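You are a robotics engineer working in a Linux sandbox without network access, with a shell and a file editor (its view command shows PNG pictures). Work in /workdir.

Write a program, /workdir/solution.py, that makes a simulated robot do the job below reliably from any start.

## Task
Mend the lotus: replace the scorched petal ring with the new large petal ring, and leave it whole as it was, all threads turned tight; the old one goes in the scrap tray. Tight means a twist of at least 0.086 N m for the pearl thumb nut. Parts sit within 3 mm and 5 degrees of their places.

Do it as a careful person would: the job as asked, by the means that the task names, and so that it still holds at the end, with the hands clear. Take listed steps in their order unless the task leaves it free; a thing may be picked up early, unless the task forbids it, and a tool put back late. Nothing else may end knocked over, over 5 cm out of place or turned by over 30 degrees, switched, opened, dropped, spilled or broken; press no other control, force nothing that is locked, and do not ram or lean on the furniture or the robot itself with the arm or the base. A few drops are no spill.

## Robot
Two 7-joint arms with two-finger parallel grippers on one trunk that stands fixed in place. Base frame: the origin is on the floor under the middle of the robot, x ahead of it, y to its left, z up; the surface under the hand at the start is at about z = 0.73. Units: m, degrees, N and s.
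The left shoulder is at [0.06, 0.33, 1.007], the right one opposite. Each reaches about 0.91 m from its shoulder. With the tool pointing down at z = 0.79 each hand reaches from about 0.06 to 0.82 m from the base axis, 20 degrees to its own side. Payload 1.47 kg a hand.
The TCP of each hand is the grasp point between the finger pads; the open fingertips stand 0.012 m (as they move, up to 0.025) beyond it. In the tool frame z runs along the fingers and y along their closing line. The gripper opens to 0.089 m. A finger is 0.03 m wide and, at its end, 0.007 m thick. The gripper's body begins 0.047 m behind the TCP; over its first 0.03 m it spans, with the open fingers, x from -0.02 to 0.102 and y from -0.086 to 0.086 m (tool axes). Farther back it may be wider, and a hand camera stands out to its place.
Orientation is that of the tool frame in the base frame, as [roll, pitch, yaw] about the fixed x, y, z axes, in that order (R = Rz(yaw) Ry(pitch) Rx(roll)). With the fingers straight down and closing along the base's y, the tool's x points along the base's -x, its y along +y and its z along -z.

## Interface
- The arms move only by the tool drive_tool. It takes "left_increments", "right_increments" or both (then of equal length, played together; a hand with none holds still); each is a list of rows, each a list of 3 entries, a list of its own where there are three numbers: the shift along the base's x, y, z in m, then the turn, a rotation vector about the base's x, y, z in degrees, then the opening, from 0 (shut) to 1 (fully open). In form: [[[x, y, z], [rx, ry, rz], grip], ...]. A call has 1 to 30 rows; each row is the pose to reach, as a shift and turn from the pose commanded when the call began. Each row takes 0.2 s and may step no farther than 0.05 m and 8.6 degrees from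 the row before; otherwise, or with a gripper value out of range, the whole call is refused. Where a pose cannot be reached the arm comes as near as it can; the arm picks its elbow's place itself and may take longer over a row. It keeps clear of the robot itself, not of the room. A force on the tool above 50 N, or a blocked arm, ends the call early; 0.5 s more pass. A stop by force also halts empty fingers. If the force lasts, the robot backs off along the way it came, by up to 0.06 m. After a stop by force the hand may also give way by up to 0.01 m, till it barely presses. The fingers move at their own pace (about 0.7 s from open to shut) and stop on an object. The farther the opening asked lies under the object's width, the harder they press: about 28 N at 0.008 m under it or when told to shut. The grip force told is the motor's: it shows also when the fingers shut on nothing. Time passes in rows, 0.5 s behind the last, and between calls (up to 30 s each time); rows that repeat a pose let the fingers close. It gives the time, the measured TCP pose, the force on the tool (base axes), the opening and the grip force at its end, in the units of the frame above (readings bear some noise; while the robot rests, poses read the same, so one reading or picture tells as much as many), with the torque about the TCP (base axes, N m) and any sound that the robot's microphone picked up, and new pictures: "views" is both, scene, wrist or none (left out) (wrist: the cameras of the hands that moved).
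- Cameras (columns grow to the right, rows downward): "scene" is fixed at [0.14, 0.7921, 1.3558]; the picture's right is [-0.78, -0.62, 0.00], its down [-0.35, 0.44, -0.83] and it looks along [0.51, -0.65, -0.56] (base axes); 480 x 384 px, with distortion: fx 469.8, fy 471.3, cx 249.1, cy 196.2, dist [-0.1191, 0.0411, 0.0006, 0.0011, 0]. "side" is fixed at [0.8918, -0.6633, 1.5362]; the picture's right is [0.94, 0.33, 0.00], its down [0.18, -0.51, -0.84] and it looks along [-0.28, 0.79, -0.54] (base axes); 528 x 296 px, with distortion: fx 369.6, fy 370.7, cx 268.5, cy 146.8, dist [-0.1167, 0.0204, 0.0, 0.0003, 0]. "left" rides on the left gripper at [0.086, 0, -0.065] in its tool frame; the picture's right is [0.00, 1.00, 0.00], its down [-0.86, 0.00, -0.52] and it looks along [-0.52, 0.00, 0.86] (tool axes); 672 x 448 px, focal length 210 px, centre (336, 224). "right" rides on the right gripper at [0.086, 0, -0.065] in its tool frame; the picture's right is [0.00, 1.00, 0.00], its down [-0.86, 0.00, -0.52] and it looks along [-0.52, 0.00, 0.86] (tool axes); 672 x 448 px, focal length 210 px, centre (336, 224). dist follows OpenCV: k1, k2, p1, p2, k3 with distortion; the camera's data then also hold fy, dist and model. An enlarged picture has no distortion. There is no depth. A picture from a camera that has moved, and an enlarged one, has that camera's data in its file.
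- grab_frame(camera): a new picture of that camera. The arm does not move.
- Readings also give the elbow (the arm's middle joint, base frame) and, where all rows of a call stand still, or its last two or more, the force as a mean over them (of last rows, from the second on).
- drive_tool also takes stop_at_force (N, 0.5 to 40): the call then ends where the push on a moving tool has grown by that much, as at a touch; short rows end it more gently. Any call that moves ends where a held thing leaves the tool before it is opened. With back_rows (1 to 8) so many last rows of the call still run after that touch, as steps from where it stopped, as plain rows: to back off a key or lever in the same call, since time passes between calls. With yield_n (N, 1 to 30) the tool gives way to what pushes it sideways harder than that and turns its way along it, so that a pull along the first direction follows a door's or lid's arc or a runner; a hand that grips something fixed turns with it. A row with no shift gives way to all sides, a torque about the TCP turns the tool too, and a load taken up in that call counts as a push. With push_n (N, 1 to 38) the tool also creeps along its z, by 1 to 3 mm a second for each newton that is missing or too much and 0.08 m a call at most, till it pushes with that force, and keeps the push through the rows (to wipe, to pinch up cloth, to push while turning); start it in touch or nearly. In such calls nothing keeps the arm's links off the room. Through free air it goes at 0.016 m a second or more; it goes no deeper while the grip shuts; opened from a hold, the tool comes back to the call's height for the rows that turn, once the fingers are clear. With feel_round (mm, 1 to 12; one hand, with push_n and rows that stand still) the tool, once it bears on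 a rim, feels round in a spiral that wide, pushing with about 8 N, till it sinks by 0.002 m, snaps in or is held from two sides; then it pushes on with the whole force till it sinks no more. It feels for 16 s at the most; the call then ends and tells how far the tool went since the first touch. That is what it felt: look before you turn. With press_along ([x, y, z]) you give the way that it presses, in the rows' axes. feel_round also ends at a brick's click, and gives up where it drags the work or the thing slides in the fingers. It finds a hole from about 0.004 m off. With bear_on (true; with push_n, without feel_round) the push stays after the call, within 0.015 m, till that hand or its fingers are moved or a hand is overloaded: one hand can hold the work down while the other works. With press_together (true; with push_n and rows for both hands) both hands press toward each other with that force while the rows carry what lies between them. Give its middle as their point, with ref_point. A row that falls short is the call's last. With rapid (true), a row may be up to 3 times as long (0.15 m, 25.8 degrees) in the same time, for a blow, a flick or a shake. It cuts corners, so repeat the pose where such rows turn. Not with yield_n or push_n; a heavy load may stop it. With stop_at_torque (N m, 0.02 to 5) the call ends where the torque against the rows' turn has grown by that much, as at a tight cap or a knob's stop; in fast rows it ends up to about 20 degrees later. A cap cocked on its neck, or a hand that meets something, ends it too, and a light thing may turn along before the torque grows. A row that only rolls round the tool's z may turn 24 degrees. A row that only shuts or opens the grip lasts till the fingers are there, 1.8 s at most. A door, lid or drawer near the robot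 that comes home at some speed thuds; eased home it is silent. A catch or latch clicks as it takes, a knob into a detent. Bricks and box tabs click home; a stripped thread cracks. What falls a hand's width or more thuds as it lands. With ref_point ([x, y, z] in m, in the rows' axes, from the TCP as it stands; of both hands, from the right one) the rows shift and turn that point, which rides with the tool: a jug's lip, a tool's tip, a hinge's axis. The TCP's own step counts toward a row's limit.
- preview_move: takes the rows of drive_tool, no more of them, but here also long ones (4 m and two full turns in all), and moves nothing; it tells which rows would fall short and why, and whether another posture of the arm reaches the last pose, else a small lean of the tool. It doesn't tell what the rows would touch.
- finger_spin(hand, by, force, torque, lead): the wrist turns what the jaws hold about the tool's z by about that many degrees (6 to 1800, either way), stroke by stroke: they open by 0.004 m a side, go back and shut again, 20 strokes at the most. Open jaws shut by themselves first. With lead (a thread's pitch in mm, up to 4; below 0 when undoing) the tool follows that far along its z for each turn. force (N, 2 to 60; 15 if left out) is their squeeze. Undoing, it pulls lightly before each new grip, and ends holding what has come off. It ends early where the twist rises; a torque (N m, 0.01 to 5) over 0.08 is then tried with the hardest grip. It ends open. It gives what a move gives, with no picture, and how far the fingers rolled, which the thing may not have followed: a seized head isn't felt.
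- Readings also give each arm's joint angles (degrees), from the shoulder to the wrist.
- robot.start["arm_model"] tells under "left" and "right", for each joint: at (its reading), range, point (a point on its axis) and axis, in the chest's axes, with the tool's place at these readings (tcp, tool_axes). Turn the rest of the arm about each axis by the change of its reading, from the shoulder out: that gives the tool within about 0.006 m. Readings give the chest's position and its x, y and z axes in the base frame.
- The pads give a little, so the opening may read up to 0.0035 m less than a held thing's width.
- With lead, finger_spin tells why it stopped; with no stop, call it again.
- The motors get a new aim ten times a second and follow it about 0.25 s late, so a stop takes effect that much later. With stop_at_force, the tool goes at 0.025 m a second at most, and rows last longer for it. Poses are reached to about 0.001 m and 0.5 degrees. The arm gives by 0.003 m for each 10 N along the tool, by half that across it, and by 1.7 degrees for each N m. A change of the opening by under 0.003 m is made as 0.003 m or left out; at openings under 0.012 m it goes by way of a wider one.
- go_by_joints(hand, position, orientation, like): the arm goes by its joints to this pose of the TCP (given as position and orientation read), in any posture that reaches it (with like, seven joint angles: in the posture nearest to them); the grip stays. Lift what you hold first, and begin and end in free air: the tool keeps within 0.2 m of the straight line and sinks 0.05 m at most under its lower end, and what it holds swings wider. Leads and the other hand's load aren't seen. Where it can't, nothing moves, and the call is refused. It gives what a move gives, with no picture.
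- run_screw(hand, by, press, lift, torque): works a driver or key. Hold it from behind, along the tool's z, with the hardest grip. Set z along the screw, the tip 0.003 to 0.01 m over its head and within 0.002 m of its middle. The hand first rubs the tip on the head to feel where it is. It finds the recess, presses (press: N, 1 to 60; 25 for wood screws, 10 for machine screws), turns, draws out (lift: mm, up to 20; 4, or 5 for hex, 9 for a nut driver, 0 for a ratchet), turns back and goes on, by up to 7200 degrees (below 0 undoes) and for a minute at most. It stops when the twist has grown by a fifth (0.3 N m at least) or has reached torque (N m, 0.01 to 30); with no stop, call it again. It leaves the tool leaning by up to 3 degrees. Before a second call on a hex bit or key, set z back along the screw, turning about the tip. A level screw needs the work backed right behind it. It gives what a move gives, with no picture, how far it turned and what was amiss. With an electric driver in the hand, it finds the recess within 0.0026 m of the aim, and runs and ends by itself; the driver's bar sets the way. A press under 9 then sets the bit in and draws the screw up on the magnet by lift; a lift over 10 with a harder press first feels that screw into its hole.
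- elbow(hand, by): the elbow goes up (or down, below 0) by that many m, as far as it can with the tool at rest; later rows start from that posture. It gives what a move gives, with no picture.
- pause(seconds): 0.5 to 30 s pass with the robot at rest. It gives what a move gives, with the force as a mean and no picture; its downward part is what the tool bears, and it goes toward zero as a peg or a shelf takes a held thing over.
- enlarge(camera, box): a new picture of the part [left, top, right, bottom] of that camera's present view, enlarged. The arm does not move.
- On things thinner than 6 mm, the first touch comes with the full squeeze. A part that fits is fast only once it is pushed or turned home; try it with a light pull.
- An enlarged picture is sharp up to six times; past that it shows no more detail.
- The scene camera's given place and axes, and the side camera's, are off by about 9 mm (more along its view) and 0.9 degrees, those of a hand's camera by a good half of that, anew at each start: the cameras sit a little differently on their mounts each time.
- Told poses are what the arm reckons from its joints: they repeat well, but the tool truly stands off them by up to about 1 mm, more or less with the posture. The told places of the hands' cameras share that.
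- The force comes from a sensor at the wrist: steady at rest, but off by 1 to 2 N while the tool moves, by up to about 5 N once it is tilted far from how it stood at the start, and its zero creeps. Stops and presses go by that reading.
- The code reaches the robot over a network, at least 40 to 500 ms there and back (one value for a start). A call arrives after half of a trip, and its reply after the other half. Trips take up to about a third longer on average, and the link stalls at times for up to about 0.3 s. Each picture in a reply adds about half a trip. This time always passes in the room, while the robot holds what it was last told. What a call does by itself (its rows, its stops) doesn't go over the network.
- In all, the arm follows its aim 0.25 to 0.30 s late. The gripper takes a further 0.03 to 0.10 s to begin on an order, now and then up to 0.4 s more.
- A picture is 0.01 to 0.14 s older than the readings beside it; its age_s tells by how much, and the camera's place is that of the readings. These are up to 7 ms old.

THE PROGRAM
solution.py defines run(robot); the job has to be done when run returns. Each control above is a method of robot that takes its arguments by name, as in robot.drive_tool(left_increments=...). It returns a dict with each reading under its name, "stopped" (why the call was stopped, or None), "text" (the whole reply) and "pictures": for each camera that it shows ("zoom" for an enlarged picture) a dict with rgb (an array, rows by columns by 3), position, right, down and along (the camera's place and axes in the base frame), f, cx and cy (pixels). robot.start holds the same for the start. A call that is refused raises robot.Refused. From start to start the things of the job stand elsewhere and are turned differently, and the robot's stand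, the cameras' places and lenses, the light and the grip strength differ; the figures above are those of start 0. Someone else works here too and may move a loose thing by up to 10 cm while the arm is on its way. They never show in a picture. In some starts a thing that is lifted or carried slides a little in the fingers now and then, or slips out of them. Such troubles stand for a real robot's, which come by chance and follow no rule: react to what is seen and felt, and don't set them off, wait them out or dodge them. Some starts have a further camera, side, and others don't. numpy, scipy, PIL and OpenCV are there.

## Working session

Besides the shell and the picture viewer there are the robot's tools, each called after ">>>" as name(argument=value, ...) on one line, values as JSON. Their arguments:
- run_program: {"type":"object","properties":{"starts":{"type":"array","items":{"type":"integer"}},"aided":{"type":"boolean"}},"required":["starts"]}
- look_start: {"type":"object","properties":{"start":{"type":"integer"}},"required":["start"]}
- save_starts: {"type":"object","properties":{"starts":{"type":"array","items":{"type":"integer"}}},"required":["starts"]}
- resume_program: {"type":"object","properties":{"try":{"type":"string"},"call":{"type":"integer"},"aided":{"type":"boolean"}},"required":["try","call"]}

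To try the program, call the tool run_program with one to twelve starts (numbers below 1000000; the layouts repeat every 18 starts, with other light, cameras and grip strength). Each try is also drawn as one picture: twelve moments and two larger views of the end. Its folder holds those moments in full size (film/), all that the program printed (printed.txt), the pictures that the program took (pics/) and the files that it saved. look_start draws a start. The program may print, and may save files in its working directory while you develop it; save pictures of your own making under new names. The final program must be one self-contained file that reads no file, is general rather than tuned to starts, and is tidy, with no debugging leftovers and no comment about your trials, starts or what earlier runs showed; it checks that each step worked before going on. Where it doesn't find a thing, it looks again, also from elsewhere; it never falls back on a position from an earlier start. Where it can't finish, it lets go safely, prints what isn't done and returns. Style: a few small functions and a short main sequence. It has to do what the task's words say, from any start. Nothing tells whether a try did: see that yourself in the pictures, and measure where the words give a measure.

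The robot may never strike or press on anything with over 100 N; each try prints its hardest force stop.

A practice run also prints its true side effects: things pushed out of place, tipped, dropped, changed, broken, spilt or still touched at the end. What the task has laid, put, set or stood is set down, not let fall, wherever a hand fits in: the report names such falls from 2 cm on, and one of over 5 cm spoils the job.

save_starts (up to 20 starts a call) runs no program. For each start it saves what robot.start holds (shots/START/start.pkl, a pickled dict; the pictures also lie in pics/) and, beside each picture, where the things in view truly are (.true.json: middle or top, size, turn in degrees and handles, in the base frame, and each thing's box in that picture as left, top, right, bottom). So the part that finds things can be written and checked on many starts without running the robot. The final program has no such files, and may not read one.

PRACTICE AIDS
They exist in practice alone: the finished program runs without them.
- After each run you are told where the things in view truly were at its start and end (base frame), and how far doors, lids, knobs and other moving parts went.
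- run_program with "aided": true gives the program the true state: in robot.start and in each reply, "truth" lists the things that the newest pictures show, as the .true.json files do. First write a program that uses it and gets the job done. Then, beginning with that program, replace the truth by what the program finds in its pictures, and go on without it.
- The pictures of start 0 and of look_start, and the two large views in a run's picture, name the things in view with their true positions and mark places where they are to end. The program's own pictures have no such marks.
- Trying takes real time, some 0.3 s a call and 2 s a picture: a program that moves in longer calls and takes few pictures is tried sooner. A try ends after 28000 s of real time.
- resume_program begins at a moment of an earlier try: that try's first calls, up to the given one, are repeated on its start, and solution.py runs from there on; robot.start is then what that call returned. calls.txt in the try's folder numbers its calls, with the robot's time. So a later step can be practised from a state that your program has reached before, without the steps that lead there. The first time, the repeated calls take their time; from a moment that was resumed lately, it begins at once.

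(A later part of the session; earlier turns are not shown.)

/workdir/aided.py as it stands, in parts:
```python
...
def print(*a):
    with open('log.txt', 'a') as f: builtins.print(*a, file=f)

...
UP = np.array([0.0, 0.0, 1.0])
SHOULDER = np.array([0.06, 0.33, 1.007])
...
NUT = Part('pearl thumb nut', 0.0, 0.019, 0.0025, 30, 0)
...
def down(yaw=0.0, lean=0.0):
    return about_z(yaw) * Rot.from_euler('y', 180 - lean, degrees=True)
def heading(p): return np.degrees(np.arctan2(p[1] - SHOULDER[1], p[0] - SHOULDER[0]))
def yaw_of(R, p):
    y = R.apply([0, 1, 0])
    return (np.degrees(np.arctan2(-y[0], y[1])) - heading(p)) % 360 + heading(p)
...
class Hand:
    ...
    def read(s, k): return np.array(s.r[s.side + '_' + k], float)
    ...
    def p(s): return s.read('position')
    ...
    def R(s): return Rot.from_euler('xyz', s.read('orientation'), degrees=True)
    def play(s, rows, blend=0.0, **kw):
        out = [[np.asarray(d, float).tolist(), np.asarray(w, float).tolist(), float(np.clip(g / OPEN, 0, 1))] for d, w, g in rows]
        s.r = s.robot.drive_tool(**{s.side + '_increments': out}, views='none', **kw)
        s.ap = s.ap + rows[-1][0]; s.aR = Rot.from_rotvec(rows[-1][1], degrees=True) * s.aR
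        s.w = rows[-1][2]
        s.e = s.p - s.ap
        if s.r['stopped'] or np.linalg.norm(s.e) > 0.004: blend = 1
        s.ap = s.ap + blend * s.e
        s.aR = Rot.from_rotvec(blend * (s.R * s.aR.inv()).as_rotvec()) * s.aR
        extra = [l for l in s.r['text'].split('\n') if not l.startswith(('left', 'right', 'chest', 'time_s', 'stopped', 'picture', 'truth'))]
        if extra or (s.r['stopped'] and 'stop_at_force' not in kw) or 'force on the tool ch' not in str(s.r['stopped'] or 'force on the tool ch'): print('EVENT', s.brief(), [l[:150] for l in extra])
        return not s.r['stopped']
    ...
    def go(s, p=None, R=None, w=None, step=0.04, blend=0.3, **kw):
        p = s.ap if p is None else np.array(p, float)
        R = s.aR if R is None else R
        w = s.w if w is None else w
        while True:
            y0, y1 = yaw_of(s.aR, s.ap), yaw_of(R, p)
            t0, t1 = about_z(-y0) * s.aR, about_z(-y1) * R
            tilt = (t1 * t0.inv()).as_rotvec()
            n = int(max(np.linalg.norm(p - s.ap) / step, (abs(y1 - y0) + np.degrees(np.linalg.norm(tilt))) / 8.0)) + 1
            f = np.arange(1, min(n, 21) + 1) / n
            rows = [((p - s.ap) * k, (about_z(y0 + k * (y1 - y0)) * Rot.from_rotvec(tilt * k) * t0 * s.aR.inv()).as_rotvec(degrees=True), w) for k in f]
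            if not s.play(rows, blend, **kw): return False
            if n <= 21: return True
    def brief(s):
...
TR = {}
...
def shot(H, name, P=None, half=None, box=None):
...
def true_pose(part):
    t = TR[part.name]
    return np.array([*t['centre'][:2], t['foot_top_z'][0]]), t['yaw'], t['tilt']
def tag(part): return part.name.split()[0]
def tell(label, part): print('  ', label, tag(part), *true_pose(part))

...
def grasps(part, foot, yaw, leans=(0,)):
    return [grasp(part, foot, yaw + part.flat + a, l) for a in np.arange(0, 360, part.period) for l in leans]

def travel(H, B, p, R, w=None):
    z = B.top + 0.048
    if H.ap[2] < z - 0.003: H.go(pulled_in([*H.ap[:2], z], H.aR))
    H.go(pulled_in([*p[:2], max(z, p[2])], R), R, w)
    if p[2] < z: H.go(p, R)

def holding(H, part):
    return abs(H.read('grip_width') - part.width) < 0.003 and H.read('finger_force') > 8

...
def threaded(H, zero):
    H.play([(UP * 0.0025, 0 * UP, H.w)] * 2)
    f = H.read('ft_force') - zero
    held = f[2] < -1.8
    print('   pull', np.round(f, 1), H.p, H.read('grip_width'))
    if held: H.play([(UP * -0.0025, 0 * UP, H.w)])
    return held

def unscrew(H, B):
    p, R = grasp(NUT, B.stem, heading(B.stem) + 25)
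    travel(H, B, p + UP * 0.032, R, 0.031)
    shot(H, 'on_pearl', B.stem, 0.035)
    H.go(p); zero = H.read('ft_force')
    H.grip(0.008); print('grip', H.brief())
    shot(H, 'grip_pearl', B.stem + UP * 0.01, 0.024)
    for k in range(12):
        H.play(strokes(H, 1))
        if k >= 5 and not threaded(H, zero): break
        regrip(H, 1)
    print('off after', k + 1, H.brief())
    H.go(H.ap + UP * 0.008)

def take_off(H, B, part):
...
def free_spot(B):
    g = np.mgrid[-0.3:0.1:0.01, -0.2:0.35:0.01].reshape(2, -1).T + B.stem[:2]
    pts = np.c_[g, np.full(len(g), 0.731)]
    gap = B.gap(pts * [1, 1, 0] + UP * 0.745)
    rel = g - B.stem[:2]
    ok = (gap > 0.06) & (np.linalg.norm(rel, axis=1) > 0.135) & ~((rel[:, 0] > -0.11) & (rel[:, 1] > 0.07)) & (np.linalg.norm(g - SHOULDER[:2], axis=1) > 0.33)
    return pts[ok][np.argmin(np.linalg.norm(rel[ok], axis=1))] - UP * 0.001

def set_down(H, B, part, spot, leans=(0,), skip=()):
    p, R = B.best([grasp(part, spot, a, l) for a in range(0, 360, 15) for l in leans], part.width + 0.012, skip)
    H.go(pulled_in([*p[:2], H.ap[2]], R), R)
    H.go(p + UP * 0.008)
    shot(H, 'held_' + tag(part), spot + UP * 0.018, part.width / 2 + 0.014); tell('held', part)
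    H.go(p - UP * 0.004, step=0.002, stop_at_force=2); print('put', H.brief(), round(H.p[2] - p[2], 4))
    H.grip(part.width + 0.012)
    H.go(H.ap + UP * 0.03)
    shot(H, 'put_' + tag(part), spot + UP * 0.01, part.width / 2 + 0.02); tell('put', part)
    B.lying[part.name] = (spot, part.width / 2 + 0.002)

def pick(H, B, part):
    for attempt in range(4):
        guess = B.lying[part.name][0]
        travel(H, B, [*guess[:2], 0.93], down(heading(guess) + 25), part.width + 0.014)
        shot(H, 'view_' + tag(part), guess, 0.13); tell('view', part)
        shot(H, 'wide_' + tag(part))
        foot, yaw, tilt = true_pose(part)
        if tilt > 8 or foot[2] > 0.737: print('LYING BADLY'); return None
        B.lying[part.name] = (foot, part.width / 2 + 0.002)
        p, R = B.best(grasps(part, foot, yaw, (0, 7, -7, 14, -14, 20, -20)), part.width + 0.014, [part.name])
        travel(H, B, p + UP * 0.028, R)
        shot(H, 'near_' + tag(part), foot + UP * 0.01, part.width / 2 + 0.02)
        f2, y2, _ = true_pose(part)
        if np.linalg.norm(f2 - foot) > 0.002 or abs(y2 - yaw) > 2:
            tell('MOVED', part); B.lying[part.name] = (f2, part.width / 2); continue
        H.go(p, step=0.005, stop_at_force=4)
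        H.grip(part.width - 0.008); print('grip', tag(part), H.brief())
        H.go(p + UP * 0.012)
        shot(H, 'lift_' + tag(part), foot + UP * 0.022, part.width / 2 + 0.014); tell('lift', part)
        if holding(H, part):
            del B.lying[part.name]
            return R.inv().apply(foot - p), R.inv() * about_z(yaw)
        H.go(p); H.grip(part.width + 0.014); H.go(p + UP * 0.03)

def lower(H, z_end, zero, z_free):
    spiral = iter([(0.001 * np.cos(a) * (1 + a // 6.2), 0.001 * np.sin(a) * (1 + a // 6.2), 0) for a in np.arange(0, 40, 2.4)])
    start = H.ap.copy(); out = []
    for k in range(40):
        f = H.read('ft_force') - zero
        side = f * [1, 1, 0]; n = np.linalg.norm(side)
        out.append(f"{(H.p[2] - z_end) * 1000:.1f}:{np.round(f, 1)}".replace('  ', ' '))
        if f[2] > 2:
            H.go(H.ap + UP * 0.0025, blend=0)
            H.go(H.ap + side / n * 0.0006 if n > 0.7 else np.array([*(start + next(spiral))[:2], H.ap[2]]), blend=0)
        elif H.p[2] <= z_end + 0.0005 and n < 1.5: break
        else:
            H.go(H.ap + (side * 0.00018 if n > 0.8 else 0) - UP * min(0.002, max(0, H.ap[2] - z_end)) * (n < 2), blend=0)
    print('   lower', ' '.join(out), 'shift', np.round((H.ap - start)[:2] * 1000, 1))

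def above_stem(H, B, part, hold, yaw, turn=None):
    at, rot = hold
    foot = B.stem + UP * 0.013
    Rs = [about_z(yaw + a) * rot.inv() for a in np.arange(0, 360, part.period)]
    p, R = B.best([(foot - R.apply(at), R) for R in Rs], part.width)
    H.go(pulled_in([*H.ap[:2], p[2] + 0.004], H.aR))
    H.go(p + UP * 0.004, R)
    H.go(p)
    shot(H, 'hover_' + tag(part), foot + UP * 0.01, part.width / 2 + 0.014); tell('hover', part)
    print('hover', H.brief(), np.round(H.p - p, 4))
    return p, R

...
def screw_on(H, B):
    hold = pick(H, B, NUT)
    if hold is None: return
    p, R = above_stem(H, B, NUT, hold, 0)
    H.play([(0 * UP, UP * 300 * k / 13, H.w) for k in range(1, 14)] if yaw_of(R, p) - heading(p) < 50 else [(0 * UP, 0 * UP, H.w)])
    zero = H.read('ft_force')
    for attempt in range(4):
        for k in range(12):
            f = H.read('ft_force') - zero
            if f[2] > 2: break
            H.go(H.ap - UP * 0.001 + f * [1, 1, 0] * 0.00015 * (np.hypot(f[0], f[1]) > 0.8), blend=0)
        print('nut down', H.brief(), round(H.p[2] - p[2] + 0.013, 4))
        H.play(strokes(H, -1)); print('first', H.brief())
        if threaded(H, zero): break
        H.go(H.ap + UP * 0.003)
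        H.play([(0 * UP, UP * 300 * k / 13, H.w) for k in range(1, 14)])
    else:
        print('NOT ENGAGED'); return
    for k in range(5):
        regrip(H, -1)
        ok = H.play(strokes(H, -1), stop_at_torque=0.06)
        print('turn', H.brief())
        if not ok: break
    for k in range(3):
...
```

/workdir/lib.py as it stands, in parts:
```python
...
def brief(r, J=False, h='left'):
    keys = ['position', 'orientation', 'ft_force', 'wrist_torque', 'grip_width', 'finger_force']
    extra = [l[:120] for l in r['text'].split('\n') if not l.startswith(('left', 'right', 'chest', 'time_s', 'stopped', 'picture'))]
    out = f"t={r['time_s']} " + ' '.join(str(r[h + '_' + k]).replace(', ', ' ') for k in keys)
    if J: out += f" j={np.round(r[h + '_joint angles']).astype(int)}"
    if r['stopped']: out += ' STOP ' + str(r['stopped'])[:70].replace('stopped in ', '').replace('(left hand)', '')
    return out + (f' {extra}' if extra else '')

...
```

```bash
cd /workdir; grep -E "lower|EVENT|MOVED|pull|off after|nut down|first|spin|END|seated" runs/009_start11/log.txt runs/009_start16/log.txt -h | cut -c1-330 | sed 's/\[ /[/g; s/  */ /g'
```

```text
 pull [1.3 -0.3 -7.3] [0.6479 0.1291 0.8716] 0.0184
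 pull [3. -2.7 -3.2] [0.6479 0.1292 0.8728] 0.0184
 pull [-0.1 -0.4 -0.4] [0.648 0.1298 0.8756] 0.0184
off after 8 t=93.6 [0.648 0.1298 0.8756] [179.9 0.2 126.3] [-0.2 -0.3 -0.2] 0.0184 27.7
 lower 15.9:[0.7 0.3 -0.2] 13.4:[0.6 0.3 -0.5] 11.1:[0.6 0.2 -0.1] 10.0:[0.7 0.2 0. ] 7.7:[0.4 0. -0.4] 5.8:[0.3 0.1 -0.6] 3.3:[1.4 -0.2 -0.4] 1.3:[0.7 0.2 -0.1] 1.3:[0.6 0.1 0. ] 0.4:[0.5 0.4 -0.2] shift [0.3 -0. ]
 seated large [0.648 0.13 0.786] 0.0 0
 lower 14.7:[0.1 0. 0.2] 12.9:[0.3 -0.1 0.2] 11.4:[-0.2 -0.1 -0.2] 8.8:[0.2 0.3 0.3] 7.4:[0.1 0.4 0. ] 5.4:[0.4 0.2 -0.1] 3.5:[0.1 -0.1 0.2] 1.1:[0.2 0.1 -0.1] 0.2:[-0.1 -0.1 0.1] shift [0. 0.]
 seated silver [0.648 0.13 0.795] -67.0 0
 lower 15.4:[0.1 0. 0. ] 12.9:[-0.1 0.2 0.1] 11.4:[-0.7 -0.1 1. ] 9.0:[-2.2 -1.2 0.6] 8.9:[-0.9 -0.5 -0.3] 6.9:[-0.5 -0.1 0.1] 4.8:[0. 0.1 0. ] 3.2:[-0.4 0.1 0.6] 1.0:[-0.2 0.2 -0.1] 0.2:[-0.2 0.1 -0.2] shift [-0.6 -0.3]
 seated small [0.648 0.13 0.804] -90.0 0
 lower 14.8:[0. 0.2 0.1] 12.7:[0. 0. 0.3] 10.5:[0. 0.1 0. ] 9.1:[-0.1 0.4 0. ] 7.4:[-0.1 0.1 0.2] 4.6:[0. -0.2 0.2] 3.5:[-0.1 0. 0.7] 0.5:[0. -0.2 0. ] -0.2:[0.1 -0.2 0.1] shift [0. 0.]
 seated gilt [0.648 0.13 0.813] -97.0 0
 lower 15.1:[-0.2 0.1 -0.1] 12.8:[-0.1 0. 0. ] 10.8:[-0.3 0.3 0. ] 8.7:[0. 0.3 0. ] 7.2:[0.1 0.2 -0.3] 4.7:[0. 0.1 -0.1] 2.7:[0. 0.1 -0.2] 1.1:[0.3 0.1 -0.2] 0.0:[-0.2 -0.2 0.1] shift [0. 0.]
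 seated jade [0.648 0.131 0.822] -88.0 0
nut down t=423.9 [0.6466 0.1302 0.8743] [179.8 6.8 149.8] [-1.7 3.5 2.5] 0.0184 21.1 0.0066
first t=427.2 [0.6465 0.1288 0.8731] [-180.0 7.2 -150.1] [0.4 1.1 2.0] 0.0184 21.5
 pull [1.1 -0.4 -1.2] [0.6466 0.1288 0.8731] 0.0184
nut down t=436.2 [0.6472 0.1301 0.8749] [179.9 7.0 149.9] [-0.9 1.2 2.0] 0.0184 20.8 0.0072
first t=439.6 [0.6471 0.1292 0.8736] [179.9 7.1 -150.2] [0.6 0.6 2.2] 0.0184 21.3
 pull [3.7 -2.5 -1.9] [0.6471 0.1292 0.8736] 0.0184
spin t=516.5 [0.6459 0.128 0.8692] [-173.4 2.6 -78.4] [0.2 0.5 0.2] 0.0288 0.1 STOP the twist at the wrist rose to the torque asked for ['fingers rolled: 333.0']
END [('large', 0.0, 0, np.float64(0.786)), ('silver', -67.0, 0, np.float64(0.795)), ('small', -90.0, 0, np.float64(0.804)), ('gilt', -97.0, 0, np.float64(0.813)), ('jade', -88.0, 0, np.float64(0.822)), ('pearl', 177.0, 0, np.float64(0.84))]
 pull [-0.4 2.6 -5.9] [0.6478 0.0809 0.8714] 0.0189
 pull [0.1 2.6 -3.3] [0.6479 0.0805 0.8725] 0.0189
 pull [-0.5 0.1 -0.4] [0.6479 0.0797 0.8752] 0.0189
off after 8 t=89.2 [0.6479 0.0797 0.8752] [180.0 0.2 122.1] [-0.7 0.1 -0.4] 0.0189 27.8
 lower 15.0:[0.1 -0.1 0.1] 12.6:[0. 0. -0.3] 10.3:[-0.5 -0.2 -0.2] 9.2:[0. -0.1 -0.3] 6.4:[0.1 -0.1 0. ] 4.2:[0.3 -0.3 0.2] 3.7:[0.3 -0.3 -0.1] -0.0:[-0.2 -0.2 0.1] shift [0. 0.]
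 seated large [0.648 0.08 0.786] 0.0 0
 lower 15.7:[-0.1 -0.3 0.2] 13.4:[-0.3 -0.3 0.5] 11.2:[-0.3 -0.3 0.4] 9.4:[-0.1 0. 0. ] 7.3:[-0.2 -0.1 0.4] 5.2:[-0.1 -0.4 0.7] 3.1:[-0.3 -0.3 0.3] 1.9:[-0.4 -0.4 0.3] 0.5:[-0.5 -0.2 0.4] 0.6:[-0.6 -0.1 0.1] 0.6:[-0.7 -0.3 0.4] 0.6:[-0.3 -0.2 0.4] 0.6:[-0.5 -0.3 0.3] 0.6:[-0.3 -0.3 0.4] 0.6:[-0.7 -0.1 0.4] 0.6:[-0.6 -0.2 0.3]
 seated silver [0.648 0.08 0.795] -67.0 0
 lower 15.0:[0. -0.1 -0.2] 13.1:[-0.4 0. -0.1] 10.9:[0.3 0.1 0.3] 8.9:[-0.3 0.4 0.2] 6.8:[-0.4 0.4 -0.3] 5.9:[-0.3 0.5 0.2] 2.5:[-0.2 -0.3 -0.3] 1.3:[-0.3 0. -0.2] 0.2:[-0.5 -0.3 0. ] shift [0. 0.]
 seated small [0.648 0.08 0.804] -91.0 0
 lower 15.0:[-0.2 0.4 0.1] 12.7:[0.2 0.4 -0.3] 11.7:[0.2 0.1 -0.2] 9.4:[0.3 0. -0.2] 7.4:[0.2 0.3 0. ] 5.1:[0.3 0.5 0. ] 3.3:[0.8 0.6 -0.2] 0.7:[0.4 0.5 -0.5] -0.2:[0. 0.4 -0.3] shift [0.1 0.1]
 seated gilt [0.648 0.08 0.813] -67.0 0
 lower 14.6:[0. -0.3 -0.2] 12.6:[-0.4 -0.1 -0.4] 11.5:[-0.4 -0.5 1.4] 9.1:[-0.1 -0.3 0.2] 6.5:[0.3 -0.4 0.1] 4.4:[0.1 -0.2 0.1] 3.0:[-0.1 -0.1 0. ] 1.0:[0. -0.2 0.2] 0.0:[0.2 -0.3 -0.2] shift [0. 0.]
 seated jade [0.648 0.08 0.822] -89.0 0
nut down t=416.7 [0.6481 0.0804 0.8742] [180.0 0.0 119.7] [-0.7 1.9 3.4] 0.0189 28.2 0.0064
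first t=419.9 [0.6482 0.0802 0.8733] [179.9 0.2 -179.9] [-0.8 2.2 3.3] 0.0189 28.3
 pull [0.9 0.8 0.8] [0.6482 0.0802 0.8733] 0.0189
nut down t=429.9 [0.6481 0.0803 0.8742] [180.0 0.1 119.9] [-0.8 0.4 2.1] 0.0189 27.9 0.0064
first t=433.2 [0.6483 0.0804 0.8733] [-179.8 0.1 179.8] [-0.5 0.4 2.6] 0.0189 27.6
 pull [1.1 -0.5 -1. ] [0.6483 0.0804 0.8733] 0.0189
nut down t=441.6 [0.6482 0.08 0.8743] [180.0 -0.2 119.7] [-1.0 0.8 1.6] 0.0189 28.1 0.0065
first t=445.0 [0.6482 0.0802 0.8736] [-179.9 0.0 179.9] [-0.8 0.6 2.4] 0.0189 27.7
 pull [1.8 -0.8 -3.1] [0.6482 0.0802 0.8736] 0.0189
spin t=521.0 [0.6484 0.0805 0.8684] [179.8 0.1 -109.2] [-0.5 0.2 0.2] 0.0289 0.0 STOP the twist at the wrist rose to the torque asked for ['fingers rolled: 320.0']
END [('large', 0.0, 0, np.float64(0.786)), ('silver', -67.0, 0, np.float64(0.795)), ('small', -91.0, 0, np.float64(0.804)), ('gilt', -67.0, 0, np.float64(0.813)), ('jade', -89.0, 0, np.float64(0.822)), ('pearl', 146.0, 0, np.float64(0.84))]
```

```bash
cd /workdir; python - <<'E'
s=open('aided.py').read()
s=s.replace("""            if not s.play(rows, blend, **kw): return False
""","""            if not s.play(rows, blend, **kw) or np.linalg.norm(s.e) > 0.004: return False
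""")
s=s.replace("'stopped', 'picture', 'truth'))","'stop', 'picture', 'truth'))")
s=s.replace("""    H.play([(UP * 0.0025, 0 * UP, H.w)] * 2)
    f = H.read('ft_force') - zero
    held = f[2] < -1.8
    print('   pull', np.round(f, 1), H.p, H.read('grip_width'))
    if held: H.play([(UP * -0.0025, 0 * UP, H.w)])
    return held
""","""    p0 = H.ap.copy(); out = []
    for k in range(1, 5):
        H.go(p0 + UP * 0.0015 * k, blend=0)
        f = H.read('ft_force') - zero
        out.append(f"{(H.p[2] - p0[2]) * 1000:.1f}:{np.round(f, 1)}")
        if f[2] < -3.5: break
    held = f[2] < -3.5
    print('   pull', held, *out, H.read('grip_width'))
    if held: H.go(p0, blend=0)
    return held
""")
s=s.replace("        if k >= 5 and not threaded(H, zero): break","        if k >= 6 and not threaded(H, zero): break")
s=s.replace("    H.go(H.ap + UP * 0.008)\n","    H.go(H.ap + UP * 0.003)\n")
s=s.replace("(np.linalg.norm(g - SHOULDER[:2], axis=1) > 0.33)","(abs(np.linalg.norm(g - SHOULDER[:2], axis=1) - 0.5) < 0.15) & (rel[:, 0] < 0)")
s=s.replace("elif H.p[2] <= z_end + 0.0005 and n < 1.5: break","elif H.ap[2] <= z_end + 0.0001 and n < 1.5: break")
s=s.replace("        H.go(H.ap + UP * 0.003)\n        H.play([(0 * UP, UP * 300","        H.play([(0 * UP, UP * 300")
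s=s.replace("def tell(label, part): print('  ', label, tag(part), *true_pose(part))","""def tell(label, part, H=None):
    c = np.array(TR[part.name]['centre'])
    print('  ', label, tag(part), *true_pose(part), '' if H is None else ('inhand', np.round(H.R.inv().apply(c - H.p) * 1000, 1).tolist(), round(TR[part.name]['yaw'] - yaw_of(H.R, H.p)) % 360, float(H.read('grip_width'))))""")
s=s.replace("tell('held', part)","tell('held', part, H)").replace("tell('lift', part)","tell('lift', part, H)").replace("tell('hover', part)","tell('hover', part, H)")
s=s.replace("    B.lying[part.name] = (spot, part.width / 2 + 0.002)","    if not was_held:\n        travel(H, B, [*spot[:2], 0.95], down(heading(spot) + 25)); shot(H, 'lost_' + tag(part)); tell('LOST', part); spot = true_pose(part)[0]\n    B.lying[part.name] = (spot, part.width / 2 + 0.002)")
s=s.replace("    H.go(p - UP * 0.004, step=0.002, stop_at_force=2); print('put'","    was_held = holding(H, part)\n    H.go(p - UP * 0.004, step=0.002, stop_at_force=2); print('put'")
s=s.replace("def pick(H, B, part):","def pick(H, B, part, leans=(0, 7, -7, 14, -14, 20, -20)):").replace("grasps(part, foot, yaw, (0, 7, -7, 14, -14, 20, -20))","grasps(part, foot, yaw, leans)").replace("hold = pick(H, B, NUT)","hold = pick(H, B, NUT, (0,))")
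s=s.replace("        if tilt > 8 or foot[2] > 0.737: print('LYING BADLY'); return None","""        if tilt > 8 or foot[2] > 0.737:
            print('LYING BADLY')
            for a in (25, 115):
                travel(H, B, [*foot[:2], 0.81], down(heading(foot) + a), 0.06)
                shot(H, 'bad_' + tag(part), foot + UP * 0.01, part.width / 2 + 0.02)
            return None""")
open('aided.py','w').write(s)
E
cp aided.py solution.py; python -c "import aided"
```

```text
(no output)
```

>>> run_program(starts=[0,1,2,3,4,5,6,8,9,10,13,15], aided=true)

```text
start 0: the program ran to its end; ended at 504 s after 314 calls; force stops 0; side effects: none; picture: runs/010_start0/film.png
truly, at the start (base frame, m): large petal ring middle [0.645, 0.502, 0.739], turned -42.0 degrees; silver petal ring middle [0.598, 0.18, 0.804], turned -67.0 degrees; small petal ring middle [0.598, 0.18, 0.813], turned -90.0 degrees; gilt stamen crown middle [0.598, 0.18, 0.822], turned -67.0 degrees; jade seed pod middle [0.598, 0.18, 0.831], turned -90.0 degrees; pearl thumb nut middle [0.598, 0.18, 0.851], turned -90.0 degrees; scorched petal ring middle [0.598, 0.18, 0.795], turned -90.0 degrees; scrap dish top [0.71, 0.109, 0.734], turned -99.0 degrees; long roller middle [0.575, -0.141, 0.761], turned -180.0 degrees; short roller middle [0.647, -0.13, 0.761], turned -180.0 degrees; roller rest middle [0.61, -0.14, 0.746], turned -90.0 degrees; index card middle [0.21, 0.72, 0.926], turned 0.0 degrees; scrap tray middle [0.71, 0.109, 0.742], turned -99.0 degrees; bronze bearing middle [0.733, -0.07, 0.739], turned -90.0 degrees
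truly, at the end (base frame, m): large petal ring middle [0.598, 0.18, 0.795], turned -89.0 degrees; silver petal ring middle [0.598, 0.18, 0.804], turned -67.0 degrees; small petal ring middle [0.598, 0.18, 0.813], turned -90.0 degrees; gilt stamen crown middle [0.598, 0.18, 0.822], turned -67.0 degrees; jade seed pod middle [0.599, 0.18, 0.831], turned -90.0 degrees; pearl thumb nut middle [0.598, 0.18, 0.851], turned 150.0 degrees; scorched petal ring middle [0.711, 0.11, 0.743], turned -98.0 degrees; scrap dish top [0.71, 0.109, 0.734], turned -99.0 degrees; scrap tray middle [0.71, 0.109, 0.742], turned -99.0 degrees; lotus leaflet middle [0.907, 0.22, 0.863], turned -84.0 degrees; bronze bearing middle [0.733, -0.07, 0.739], turned -90.0 degrees; long roller middle [0.575, -0.141, 0.761], turned -180.0 degrees; short roller middle [0.647, -0.13, 0.761], turned -180.0 degrees; roller rest middle [0.61, -0.14, 0.746], turned -90.0 degrees; bronze bearing middle [0.801, -0.07, 0.739], turned -90.0 degrees; white nylon saddle middle [0.733, -0.14, 0.749], turned -90.0 degrees

start 1: the program ran to its end; ended at 319 s after 210 calls; force stops 0; side effects: none; picture: runs/010_start1/film.png
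truly, at the start (base frame, m): large petal ring middle [0.592, 0.103, 0.739], turned -9.0 degrees; silver petal ring middle [0.698, 0.08, 0.804], turned -67.0 degrees; small petal ring middle [0.698, 0.08, 0.813], turned -90.0 degrees; gilt stamen crown middle [0.698, 0.08, 0.822], turned -67.0 degrees; jade seed pod middle [0.698, 0.08, 0.831], turned -90.0 degrees; pearl thumb nut middle [0.698, 0.08, 0.851], turned -90.0 degrees; scorched petal ring middle [0.698, 0.08, 0.795], turned -90.0 degrees; scrap dish top [0.665, -0.042, 0.734], turned -79.0 degrees
truly, at the end (base frame, m): large petal ring middle [0.698, 0.08, 0.795], turned 2.0 degrees; silver petal ring middle [0.698, 0.08, 0.804], turned -86.0 degrees; small petal ring middle [0.543, -0.066, 0.739], turned -169.0 degrees; gilt stamen crown middle [0.509, 0.07, 0.739], turned -75.0 degrees; jade seed pod middle [0.579, 0.201, 0.739], turned -92.0 degrees; pearl thumb nut middle [0.517, -0.002, 0.739], turned 75.0 degrees; scorched petal ring middle [0.665, -0.04, 0.743], turned -82.0 degrees; scrap dish top [0.665, -0.042, 0.734], turned -79.0 degrees; scrap tray middle [0.665, -0.042, 0.742], turned -79.0 degrees; long roller middle [0.675, -0.241, 0.761], turned -180.0 degrees; roller rest middle [0.71, -0.24, 0.746], turned -90.0 degrees; short roller middle [0.747, -0.23, 0.761], turned -180.0 degrees; bronze bearing middle [0.833, -0.17, 0.739], turned -90.0 degrees; white nylon saddle middle [0.833, -0.24, 0.749], turned -90.0 degrees; bronze bearing middle [0.901, -0.17, 0.739], turned -90.0 degrees; black pressure block middle [0.833, -0.31, 0.739], turned -90.0 degrees

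start 2: the program ran to its end; ended at 472 s after 315 calls; force stops 0; side effects: none; picture: runs/010_start2/film.png
truly, at the start (base frame, m): large petal ring middle [0.766, 0.169, 0.741], turned -164.0 degrees; silver petal ring middle [0.648, 0.08, 0.804], turned -67.0 degrees; small petal ring middle [0.648, 0.08, 0.813], turned -90.0 degrees; gilt stamen crown middle [0.648, 0.08, 0.822], turned -67.0 degrees; jade seed pod middle [0.648, 0.08, 0.831], turned -90.0 degrees; pearl thumb nut middle [0.648, 0.08, 0.851], turned -90.0 degrees; scorched petal ring middle [0.648, 0.08, 0.795], turned -90.0 degrees; scrap dish top [0.577, -0.038, 0.734], turned -69.0 degrees; long roller middle [0.625, -0.241, 0.761], turned -180.0 degrees; scrap tray middle [0.577, -0.038, 0.742], turned -69.0 degrees; roller rest middle [0.66, -0.24, 0.746], turned -90.0 degrees; short roller middle [0.697, -0.23, 0.761], turned -180.0 degrees
truly, at the end (base frame, m): large petal ring middle [0.648, 0.08, 0.795], turned 90.0 degrees; silver petal ring middle [0.648, 0.08, 0.804], turned -67.0 degrees; small petal ring middle [0.648, 0.08, 0.813], turned -91.0 degrees; gilt stamen crown middle [0.648, 0.08, 0.822], turned -67.0 degrees; jade seed pod middle [0.649, 0.08, 0.831], turned -89.0 degrees; pearl thumb nut middle [0.648, 0.08, 0.851], turned 140.0 degrees; scorched petal ring middle [0.576, -0.038, 0.743], turned -112.0 degrees; scrap dish top [0.577, -0.038, 0.734], turned -69.0 degrees; scrap tray middle [0.577, -0.038, 0.742], turned -69.0 degrees; lotus leaflet middle [0.97, 0.087, 0.863], turned -87.0 degrees; bronze bearing middle [0.783, -0.17, 0.739], turned -90.0 degrees; long roller middle [0.625, -0.241, 0.761], turned -180.0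 degrees; short roller middle [0.697, -0.23, 0.761], turned -180.0 degrees; roller rest middle [0.66, -0.24, 0.746], turned -90.0 degrees; bronze bearing middle [0.851, -0.17, 0.739], turned -90.0 degrees; white nylon saddle middle [0.783, -0.24, 0.749], turned -90.0 degrees

start 3: the program ran to its end; ended at 525 s after 311 calls; force stops 0; side effects: lotus scorched was dropped, not set down; picture: runs/010_start3/film.png
truly, at the start (base frame, m): large petal ring middle [0.68, 0.299, 0.741], turned -130.0 degrees; silver petal ring middle [0.648, 0.13, 0.804], turned -67.0 degrees; small petal ring middle [0.648, 0.13, 0.813], turned -90.0 degrees; gilt stamen crown middle [0.648, 0.13, 0.822], turned -67.0 degrees; jade seed pod middle [0.648, 0.13, 0.831], turned -90.0 degrees; pearl thumb nut middle [0.648, 0.13, 0.851], turned -90.0 degrees; scorched petal ring middle [0.648, 0.13, 0.795], turned -90.0 degrees; scrap dish top [0.767, 0.104, 0.734], turned 148.0 degrees; long roller middle [0.625, -0.191, 0.761], turned -180.0 degrees
truly, at the end (base frame, m): large petal ring middle [0.648, 0.13, 0.795], turned -135.0 degrees; silver petal ring middle [0.648, 0.13, 0.804], turned -67.0 degrees; small petal ring middle [0.648, 0.13, 0.813], turned -89.0 degrees; gilt stamen crown middle [0.648, 0.13, 0.822], turned -67.0 degrees; jade seed pod middle [0.648, 0.13, 0.831], turned -89.0 degrees; pearl thumb nut middle [0.648, 0.13, 0.851], turned 158.0 degrees; scorched petal ring middle [0.764, 0.087, 0.743], turned -68.0 degrees; scrap dish top [0.767, 0.104, 0.734], turned 148.0 degrees; scrap tray middle [0.767, 0.104, 0.742], turned 148.0 degrees; bronze bearing middle [0.783, -0.12, 0.739], turned -90.0 degrees; lotus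 leaflet middle [0.975, 0.17, 0.863], turned -90.0 degrees; long roller middle [0.625, -0.191, 0.761], turned -180.0 degrees; short roller middle [0.697, -0.18, 0.761], turned -180.0 degrees; roller rest middle [0.66, -0.19, 0.746], turned -90.0 degrees; bronze bearing middle [0.851, -0.12, 0.739], turned -90.0 degrees; white nylon saddle middle [0.783, -0.19, 0.749], turned -90.0 degrees

start 4: the program ran to its end; ended at 323 s after 237 calls; force stops 0; side effects: none; picture: runs/010_start4/film.png
truly, at the start (base frame, m): large petal ring middle [0.588, 0.265, 0.741], turned -158.0 degrees; silver petal ring middle [0.598, 0.08, 0.804], turned -67.0 degrees; small petal ring middle [0.598, 0.08, 0.813], turned -90.0 degrees; gilt stamen crown middle [0.598, 0.08, 0.822], turned -67.0 degrees; jade seed pod middle [0.598, 0.08, 0.831], turned -90.0 degrees; pearl thumb nut middle [0.598, 0.08, 0.851], turned -90.0 degrees; scorched petal ring middle [0.598, 0.08, 0.795], turned -90.0 degrees; scrap dish top [0.699, 0.036, 0.734], turned 174.0 degrees; long roller middle [0.575, -0.241, 0.761], turned -180.0 degrees; short roller middle [0.647, -0.23, 0.761], turned -180.0 degrees
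truly, at the end (base frame, m): large petal ring middle [0.598, 0.08, 0.795], turned 180.0 degrees; silver petal ring middle [0.598, 0.08, 0.804], turned -67.0 degrees; small petal ring middle [0.598, 0.08, 0.813], turned -89.0 degrees; gilt stamen crown middle [0.329, 0.056, 0.739], turned -111.0 degrees; jade seed pod middle [0.468, 0.04, 0.739], turned -108.0 degrees; pearl thumb nut middle [0.518, -0.03, 0.741], turned -160.0 degrees; scorched petal ring middle [0.699, 0.036, 0.743], turned -97.0 degrees; scrap dish top [0.699, 0.036, 0.734], turned 174.0 degrees; scrap tray middle [0.699, 0.036, 0.742], turned 174.0 degrees; long roller middle [0.575, -0.241, 0.761], turned -180.0 degrees; roller rest middle [0.61, -0.24, 0.746], turned -90.0 degrees; short roller middle [0.647, -0.23, 0.761], turned -180.0 degrees

start 5: the program ran to its end; ended at 472 s after 320 calls; force stops 0; side effects: none; picture: runs/010_start5/film.png
truly, at the start (base frame, m): large petal ring middle [0.622, 0.213, 0.741], turned -22.0 degrees; silver petal ring middle [0.648, 0.08, 0.804], turned -67.0 degrees; small petal ring middle [0.648, 0.08, 0.813], turned -90.0 degrees; gilt stamen crown middle [0.648, 0.08, 0.822], turned -67.0 degrees; jade seed pod middle [0.648, 0.08, 0.831], turned -90.0 degrees; pearl thumb nut middle [0.648, 0.08, 0.851], turned -90.0 degrees; scorched petal ring middle [0.648, 0.08, 0.795], turned -90.0 degrees; scrap dish top [0.694, -0.072, 0.734], turned -94.0 degrees; long roller middle [0.625, -0.241, 0.761], turned -180.0 degrees; roller rest middle [0.66, -0.24, 0.746], turned -90.0 degrees; short roller middle [0.697, -0.23, 0.761], turned -180.0 degrees; scrap tray middle [0.694, -0.072, 0.742], turned -94.0 degrees
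truly, at the end (base frame, m): large petal ring middle [0.648, 0.08, 0.795], turned -45.0 degrees; silver petal ring middle [0.648, 0.08, 0.804], turned -67.0 degrees; small petal ring middle [0.648, 0.08, 0.813], turned -90.0 degrees; gilt stamen crown middle [0.648, 0.08, 0.822], turned -67.0 degrees; jade seed pod middle [0.649, 0.08, 0.831], turned -89.0 degrees; pearl thumb nut middle [0.648, 0.08, 0.851], turned 157.0 degrees; scorched petal ring middle [0.694, -0.059, 0.743], turned -78.0 degrees; scrap dish top [0.693, -0.072, 0.734], turned -94.0 degrees; scrap tray middle [0.693, -0.072, 0.742], turned -94.0 degrees; lotus leaflet middle [0.932, 0.193, 0.863], turned -91.0 degrees; bronze bearing middle [0.783, -0.17, 0.739], turned -90.0 degrees; long roller middle [0.625, -0.241, 0.761], turned -180.0 degrees; short roller middle [0.697, -0.23, 0.761], turned -180.0 degrees; roller rest middle [0.66, -0.24, 0.746], turned -90.0 degrees; bronze bearing middle [0.851, -0.17, 0.739], turned -90.0 degrees; white nylon saddle middle [0.783, -0.24, 0.749], turned -90.0 degrees

start 6: the program ran to its end; ended at 561 s after 317 calls; force stops 0; side effects: none; picture: runs/010_start6/film.png
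truly, at the start (base frame, m): large petal ring middle [0.579, 0.264, 0.741], turned -156.0 degrees; silver petal ring middle [0.598, 0.08, 0.804], turned -67.0 degrees; small petal ring middle [0.598, 0.08, 0.813], turned -90.0 degrees; gilt stamen crown middle [0.598, 0.08, 0.822], turned -67.0 degrees; jade seed pod middle [0.598, 0.08, 0.831], turned -90.0 degrees; pearl thumb nut middle [0.598, 0.08, 0.851], turned -90.0 degrees; scorched petal ring middle [0.598, 0.08, 0.795], turned -90.0 degrees; scrap dish top [0.696, 0.025, 0.734], turned -104.0 degrees; long roller middle [0.575, -0.241, 0.761], turned -180.0 degrees; short roller middle [0.647, -0.23, 0.761], turned -180.0 degrees; roller rest middle [0.61, -0.24, 0.746], turned -90.0 degrees; index card middle [0.21, 0.62, 0.926], turned 0.0 degrees
truly, at the end (base frame, m): large petal ring middle [0.598, 0.08, 0.795], turned -180.0 degrees; silver petal ring middle [0.598, 0.08, 0.804], turned -67.0 degrees; small petal ring middle [0.598, 0.08, 0.813], turned -90.0 degrees; gilt stamen crown middle [0.598, 0.08, 0.822], turned -67.0 degrees; jade seed pod middle [0.598, 0.08, 0.831], turned -90.0 degrees; pearl thumb nut middle [0.598, 0.08, 0.851], turned 140.0 degrees; scorched petal ring middle [0.696, 0.024, 0.743], turned -98.0 degrees; scrap dish top [0.696, 0.025, 0.734], turned -104.0 degrees; scrap tray middle [0.696, 0.025, 0.742], turned -104.0 degrees; lotus leaflet middle [0.896, 0.1, 0.863], turned -87.0 degrees; bronze bearing middle [0.733, -0.17, 0.739], turned -90.0 degrees; long roller middle [0.575, -0.241, 0.761], turned -180.0 degrees; short roller middle [0.647, -0.23, 0.761], turned -180.0 degrees; roller rest middle [0.61, -0.24, 0.746], turned -90.0 degrees; bronze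 bearing middle [0.801, -0.17, 0.739], turned -90.0 degrees; white nylon saddle middle [0.733, -0.24, 0.749], turned -90.0 degrees

start 8: the program ran to its end; ended at 480 s after 320 calls; force stops 0; side effects: none; picture: runs/010_start8/film.png
truly, at the start (base frame, m): large petal ring middle [0.607, 0.254, 0.741], turned 22.0 degrees; silver petal ring middle [0.548, 0.08, 0.804], turned -67.0 degrees; small petal ring middle [0.548, 0.08, 0.813], turned -90.0 degrees; gilt stamen crown middle [0.548, 0.08, 0.822], turned -67.0 degrees; jade seed pod middle [0.548, 0.08, 0.831], turned -90.0 degrees; pearl thumb nut middle [0.548, 0.08, 0.851], turned -90.0 degrees; scorched petal ring middle [0.548, 0.08, 0.795], turned -90.0 degrees; scrap dish top [0.466, -0.036, 0.734], turned -95.0 degrees; long roller middle [0.525, -0.241, 0.761], turned -180.0 degrees; scrap tray middle [0.466, -0.036, 0.742], turned -95.0 degrees; short roller middle [0.597, -0.23, 0.761], turned -180.0 degrees; roller rest middle [0.56, -0.24, 0.746], turned -90.0 degrees; bronze bearing middle [0.683, -0.17, 0.739], turned -90.0 degrees; white nylon saddle middle [0.683, -0.24, 0.749], turned -90.0 degrees; black pressure block middle [0.683, -0.31, 0.739], turned -90.0 degrees
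truly, at the end (base frame, m): large petal ring middle [0.548, 0.08, 0.795], turned 0.0 degrees; silver petal ring middle [0.548, 0.08, 0.804], turned -67.0 degrees; small petal ring middle [0.548, 0.08, 0.813], turned -90.0 degrees; gilt stamen crown middle [0.548, 0.08, 0.822], turned -67.0 degrees; jade seed pod middle [0.548, 0.08, 0.831], turned -89.0 degrees; pearl thumb nut middle [0.548, 0.08, 0.851], turned 166.0 degrees; scorched petal ring middle [0.467, -0.036, 0.743], turned -113.0 degrees; scrap dish top [0.466, -0.036, 0.734], turned -95.0 degrees; scrap tray middle [0.466, -0.036, 0.742], turned -95.0 degrees; lotus leaflet middle [0.84, 0.167, 0.863], turned -88.0 degrees; bronze bearing middle [0.683, -0.17, 0.739], turned -90.0 degrees; long roller middle [0.525, -0.241, 0.761], turned -180.0 degrees; short roller middle [0.597, -0.23, 0.761], turned -180.0 degrees; roller rest middle [0.56, -0.24, 0.746], turned -90.0 degrees; bronze bearing middle [0.751, -0.17, 0.739], turned -90.0 degrees; white nylon saddle middle [0.683, -0.24, 0.749], turned -90.0 degrees

start 9: the program ran to its end; ended at 574 s after 315 calls; force stops 0; side effects: none; picture: runs/010_start9/film.png
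truly, at the start (base frame, m): large petal ring middle [0.436, 0.133, 0.739], turned -58.0 degrees; silver petal ring middle [0.548, 0.13, 0.804], turned -67.0 degrees; small petal ring middle [0.548, 0.13, 0.813], turned -90.0 degrees; gilt stamen crown middle [0.548, 0.13, 0.822], turned -67.0 degrees; jade seed pod middle [0.548, 0.13, 0.831], turned -90.0 degrees; pearl thumb nut middle [0.548, 0.13, 0.851], turned -90.0 degrees; scorched petal ring middle [0.548, 0.13, 0.795], turned -90.0 degrees; scrap dish top [0.679, 0.116, 0.734], turned 113.0 degrees; long roller middle [0.525, -0.191, 0.761], turned -180.0 degrees; short roller middle [0.597, -0.18, 0.761], turned -180.0 degrees; roller rest middle [0.56, -0.19, 0.746], turned -90.0 degrees; bronze bearing middle [0.683, -0.12, 0.739], turned -90.0 degrees; white nylon saddle middle [0.683, -0.19, 0.749], turned -90.0 degrees
truly, at the end (base frame, m): large petal ring middle [0.548, 0.13, 0.795], turned -45.0 degrees; silver petal ring middle [0.548, 0.13, 0.804], turned -67.0 degrees; small petal ring middle [0.549, 0.13, 0.813], turned -91.0 degrees; gilt stamen crown middle [0.548, 0.13, 0.822], turned -68.0 degrees; jade seed pod middle [0.548, 0.13, 0.831], turned -90.0 degrees; pearl thumb nut middle [0.548, 0.13, 0.851], turned 145.0 degrees; scorched petal ring middle [0.679, 0.116, 0.743], turned -83.0 degrees; scrap dish top [0.679, 0.116, 0.734], turned 113.0 degrees; scrap tray middle [0.679, 0.116, 0.742], turned 113.0 degrees; bronze bearing middle [0.683, -0.12, 0.739], turned -90.0 degrees; lotus leaflet middle [0.875, 0.149, 0.863], turned -88.0 degrees; long roller middle [0.525, -0.191, 0.761], turned -180.0 degrees; short roller middle [0.597, -0.18, 0.761], turned -180.0 degrees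; roller rest middle [0.56, -0.19, 0.746], turned -90.0 degrees; bronze bearing middle [0.751, -0.12, 0.739], turned -90.0 degrees; white nylon saddle middle [0.683, -0.19, 0.749], turned -90.0 degrees

start 10: the program ran to its end; ended at 508 s after 336 calls; force stops 0; side effects: none; picture: runs/010_start10/film.png
truly, at the start (base frame, m): large petal ring middle [0.708, 0.135, 0.739], turned 0.0 degrees; silver petal ring middle [0.598, 0.08, 0.804], turned -67.0 degrees; small petal ring middle [0.598, 0.08, 0.813], turned -90.0 degrees; gilt stamen crown middle [0.598, 0.08, 0.822], turned -67.0 degrees; jade seed pod middle [0.598, 0.08, 0.831], turned -90.0 degrees; pearl thumb nut middle [0.598, 0.08, 0.851], turned -90.0 degrees; scorched petal ring middle [0.598, 0.08, 0.795], turned -90.0 degrees; scrap dish top [0.493, 0.01, 0.734], turned -87.0 degrees; scrap tray middle [0.493, 0.01, 0.742], turned -87.0 degrees; long roller middle [0.575, -0.241, 0.761], turned -180.0 degrees; short roller middle [0.647, -0.23, 0.761], turned -180.0 degrees; roller rest middle [0.61, -0.24, 0.746], turned -90.0 degrees
truly, at the end (base frame, m): large petal ring middle [0.598, 0.08, 0.795], turned -134.0 degrees; silver petal ring middle [0.598, 0.079, 0.804], turned -67.0 degrees; small petal ring middle [0.598, 0.08, 0.813], turned -90.0 degrees; gilt stamen crown middle [0.598, 0.08, 0.822], turned -67.0 degrees; jade seed pod middle [0.598, 0.08, 0.831], turned -90.0 degrees; pearl thumb nut middle [0.598, 0.08, 0.851], turned 165.0 degrees; scorched petal ring middle [0.493, 0.01, 0.743], turned -113.0 degrees; scrap dish top [0.493, 0.01, 0.734], turned -87.0 degrees; scrap tray middle [0.493, 0.01, 0.742], turned -87.0 degrees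; lotus leaflet middle [0.886, 0.141, 0.863], turned -96.0 degrees; bronze bearing middle [0.733, -0.17, 0.739], turned -90.0 degrees; long roller middle [0.575, -0.241, 0.761], turned -180.0 degrees; short roller middle [0.647, -0.23, 0.761], turned -180.0 degrees; roller rest middle [0.61, -0.24, 0.746], turned -90.0 degrees; bronze bearing middle [0.801, -0.17, 0.739], turned -90.0 degrees; white nylon saddle middle [0.733, -0.24, 0.749], turned -90.0 degrees

start 13: the program ran to its end; ended at 471 s after 319 calls; force stops 0; side effects: none; picture: runs/010_start13/film.png
truly, at the start (base frame, m): large petal ring middle [0.68, 0.264, 0.741], turned 141.0 degrees; silver petal ring middle [0.598, 0.08, 0.804], turned -67.0 degrees; small petal ring middle [0.598, 0.08, 0.813], turned -90.0 degrees; gilt stamen crown middle [0.598, 0.08, 0.822], turned -67.0 degrees; jade seed pod middle [0.598, 0.08, 0.831], turned -90.0 degrees; pearl thumb nut middle [0.598, 0.08, 0.851], turned -90.0 degrees; scorched petal ring middle [0.598, 0.08, 0.795], turned -90.0 degrees; scrap dish top [0.656, -0.049, 0.734], turned -72.0 degrees; long roller middle [0.575, -0.241, 0.761], turned -180.0 degrees
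truly, at the end (base frame, m): large petal ring middle [0.598, 0.08, 0.795], turned 135.0 degrees; silver petal ring middle [0.598, 0.08, 0.804], turned -67.0 degrees; small petal ring middle [0.599, 0.08, 0.813], turned -91.0 degrees; gilt stamen crown middle [0.598, 0.08, 0.822], turned -67.0 degrees; jade seed pod middle [0.598, 0.08, 0.831], turned -89.0 degrees; pearl thumb nut middle [0.598, 0.08, 0.851], turned 166.0 degrees; scorched petal ring middle [0.656, -0.049, 0.743], turned -113.0 degrees; scrap dish top [0.656, -0.049, 0.734], turned -72.0 degrees; scrap tray middle [0.656, -0.049, 0.742], turned -72.0 degrees; lotus leaflet middle [0.877, 0.177, 0.863], turned -102.0 degrees; bronze bearing middle [0.733, -0.17, 0.739], turned -90.0 degrees; long roller middle [0.575, -0.241, 0.761], turned -180.0 degrees; short roller middle [0.647, -0.23, 0.761], turned -180.0 degrees; roller rest middle [0.61, -0.24, 0.746], turned -90.0 degrees; bronze bearing middle [0.801, -0.17, 0.739], turned -90.0 degrees; white nylon saddle middle [0.733, -0.24, 0.749], turned -90.0 degrees

start 15: the program ran to its end; ended at 571 s after 314 calls; force stops 0; side effects: none; picture: runs/010_start15/film.png
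truly, at the start (base frame, m): large petal ring middle [0.741, 0.09, 0.739], turned 103.0 degrees; silver petal ring middle [0.598, 0.08, 0.804], turned -67.0 degrees; small petal ring middle [0.598, 0.08, 0.813], turned -90.0 degrees; gilt stamen crown middle [0.598, 0.08, 0.822], turned -67.0 degrees; jade seed pod middle [0.598, 0.08, 0.831], turned -90.0 degrees; pearl thumb nut middle [0.598, 0.08, 0.851], turned -90.0 degrees; scorched petal ring middle [0.598, 0.08, 0.795], turned -90.0 degrees; scrap dish top [0.549, -0.031, 0.734], turned -86.0 degrees; long roller middle [0.575, -0.241, 0.761], turned -180.0 degrees; scrap tray middle [0.549, -0.031, 0.742], turned -86.0 degrees; short roller middle [0.647, -0.23, 0.761], turned -180.0 degrees; roller rest middle [0.61, -0.24, 0.746], turned -90.0 degrees
truly, at the end (base frame, m): large petal ring middle [0.598, 0.08, 0.795], turned 90.0 degrees; silver petal ring middle [0.598, 0.08, 0.804], turned -67.0 degrees; small petal ring middle [0.598, 0.08, 0.813], turned -90.0 degrees; gilt stamen crown middle [0.598, 0.08, 0.822], turned -67.0 degrees; jade seed pod middle [0.598, 0.08, 0.831], turned -89.0 degrees; pearl thumb nut middle [0.598, 0.08, 0.851], turned -164.0 degrees; scorched petal ring middle [0.549, -0.031, 0.743], turned -97.0 degrees; scrap dish top [0.549, -0.031, 0.734], turned -86.0 degrees; scrap tray middle [0.549, -0.031, 0.742], turned -86.0 degrees; lotus leaflet middle [0.913, 0.105, 0.863], turned -94.0 degrees; bronze bearing middle [0.733, -0.17, 0.739], turned -90.0 degrees; long roller middle [0.575, -0.241, 0.761], turned -180.0 degrees; short roller middle [0.647, -0.23, 0.761], turned -180.0 degrees; roller rest middle [0.61, -0.24, 0.746], turned -90.0 degrees; bronze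 bearing middle [0.801, -0.17, 0.739], turned -90.0 degrees; white nylon saddle middle [0.733, -0.24, 0.749], turned -90.0 degrees
```

```bash
cd /workdir; for s in 0 1 2 3 4 5 6 8 9 10 13 15; do echo "== $s"; grep -E -A1 "EVENT|MOVED|LOST|LYING" runs/010_start$s/log.txt | grep -v -E '^--|best' | cut -c1-210 | sed 's/\[ /[/g; s/  */ /g; s/stopped in //; s/(left hand)//; s/; the commanded.*//' | head -14; done
```

```text
== 0
== 1
EVENT t=103.3 [0.548 0.0199 0.8823] [-179.9 -0.2 -180.0] [-0.3 -0.4 -0.1] 0.007 0.1 STOP row 17 : the held thing left the tool
 held pearl [0.517 -0.002 0.722] 75.0 122 ('inhand', [31.5, -22.5, 28.3], 75, 0.007)
 LOST pearl [0.517 -0.002 0.722] 75.0 122 
EVENT t=304.2 [0.6986 0.0802 0.8937] [179.8 -0.1 -157.9] [-0.4 -0.2 -0.1] 0.0282 6.7 STOP row 5 : the held thing left the tool
 hover small [0.698 0.082 0.905] -96.0 17 ('inhand', [-0.2, 1.6, -32.8], 242, 0.0282)
LYING BADLY
== 2
== 3
== 4
EVENT t=307.3 [0.5978 0.0802 0.8935] [179.9 -0.3 -171.8] [-0.1 0.3 -0.3] 0.0208 0.1 STOP row 4 : the held thing left the tool
 hover gilt [0.329 0.056 0.73 ] -111.0 180 ('inhand', [269.2, 14.2, 151.0], 241, 0.0208)
LYING BADLY
== 5
 MOVED small [0.514 0.251 0.73 ] -102.0 0 
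 view small [0.514 0.251 0.73 ] -102.0 0 
== 6
EVENT t=501.5 [0.5984 0.0802 0.8745] [179.9 0.1 33.1] [-0.6 -1.3 0.2] 0.0184 27.8 STOP row 5 : the torque grew by the amount asked
turn t=501.5 [0.5984 0.0802 0.8745] [179.9 0.1 33.1] [-0.6 -1.3 0.2] 0.0184 27.8 STOP row 5 : the torque grew by the amount asked
== 8
 MOVED large [0.657 0.238 0.732] 27.0 0 
 view large [0.657 0.238 0.732] 27.0 0 
== 9
== 10
 MOVED large [0.72 0.078 0.73 ] 1.0 0 
 view large [0.721 0.073 0.73 ] 1.0 0 
== 13
== 15
```

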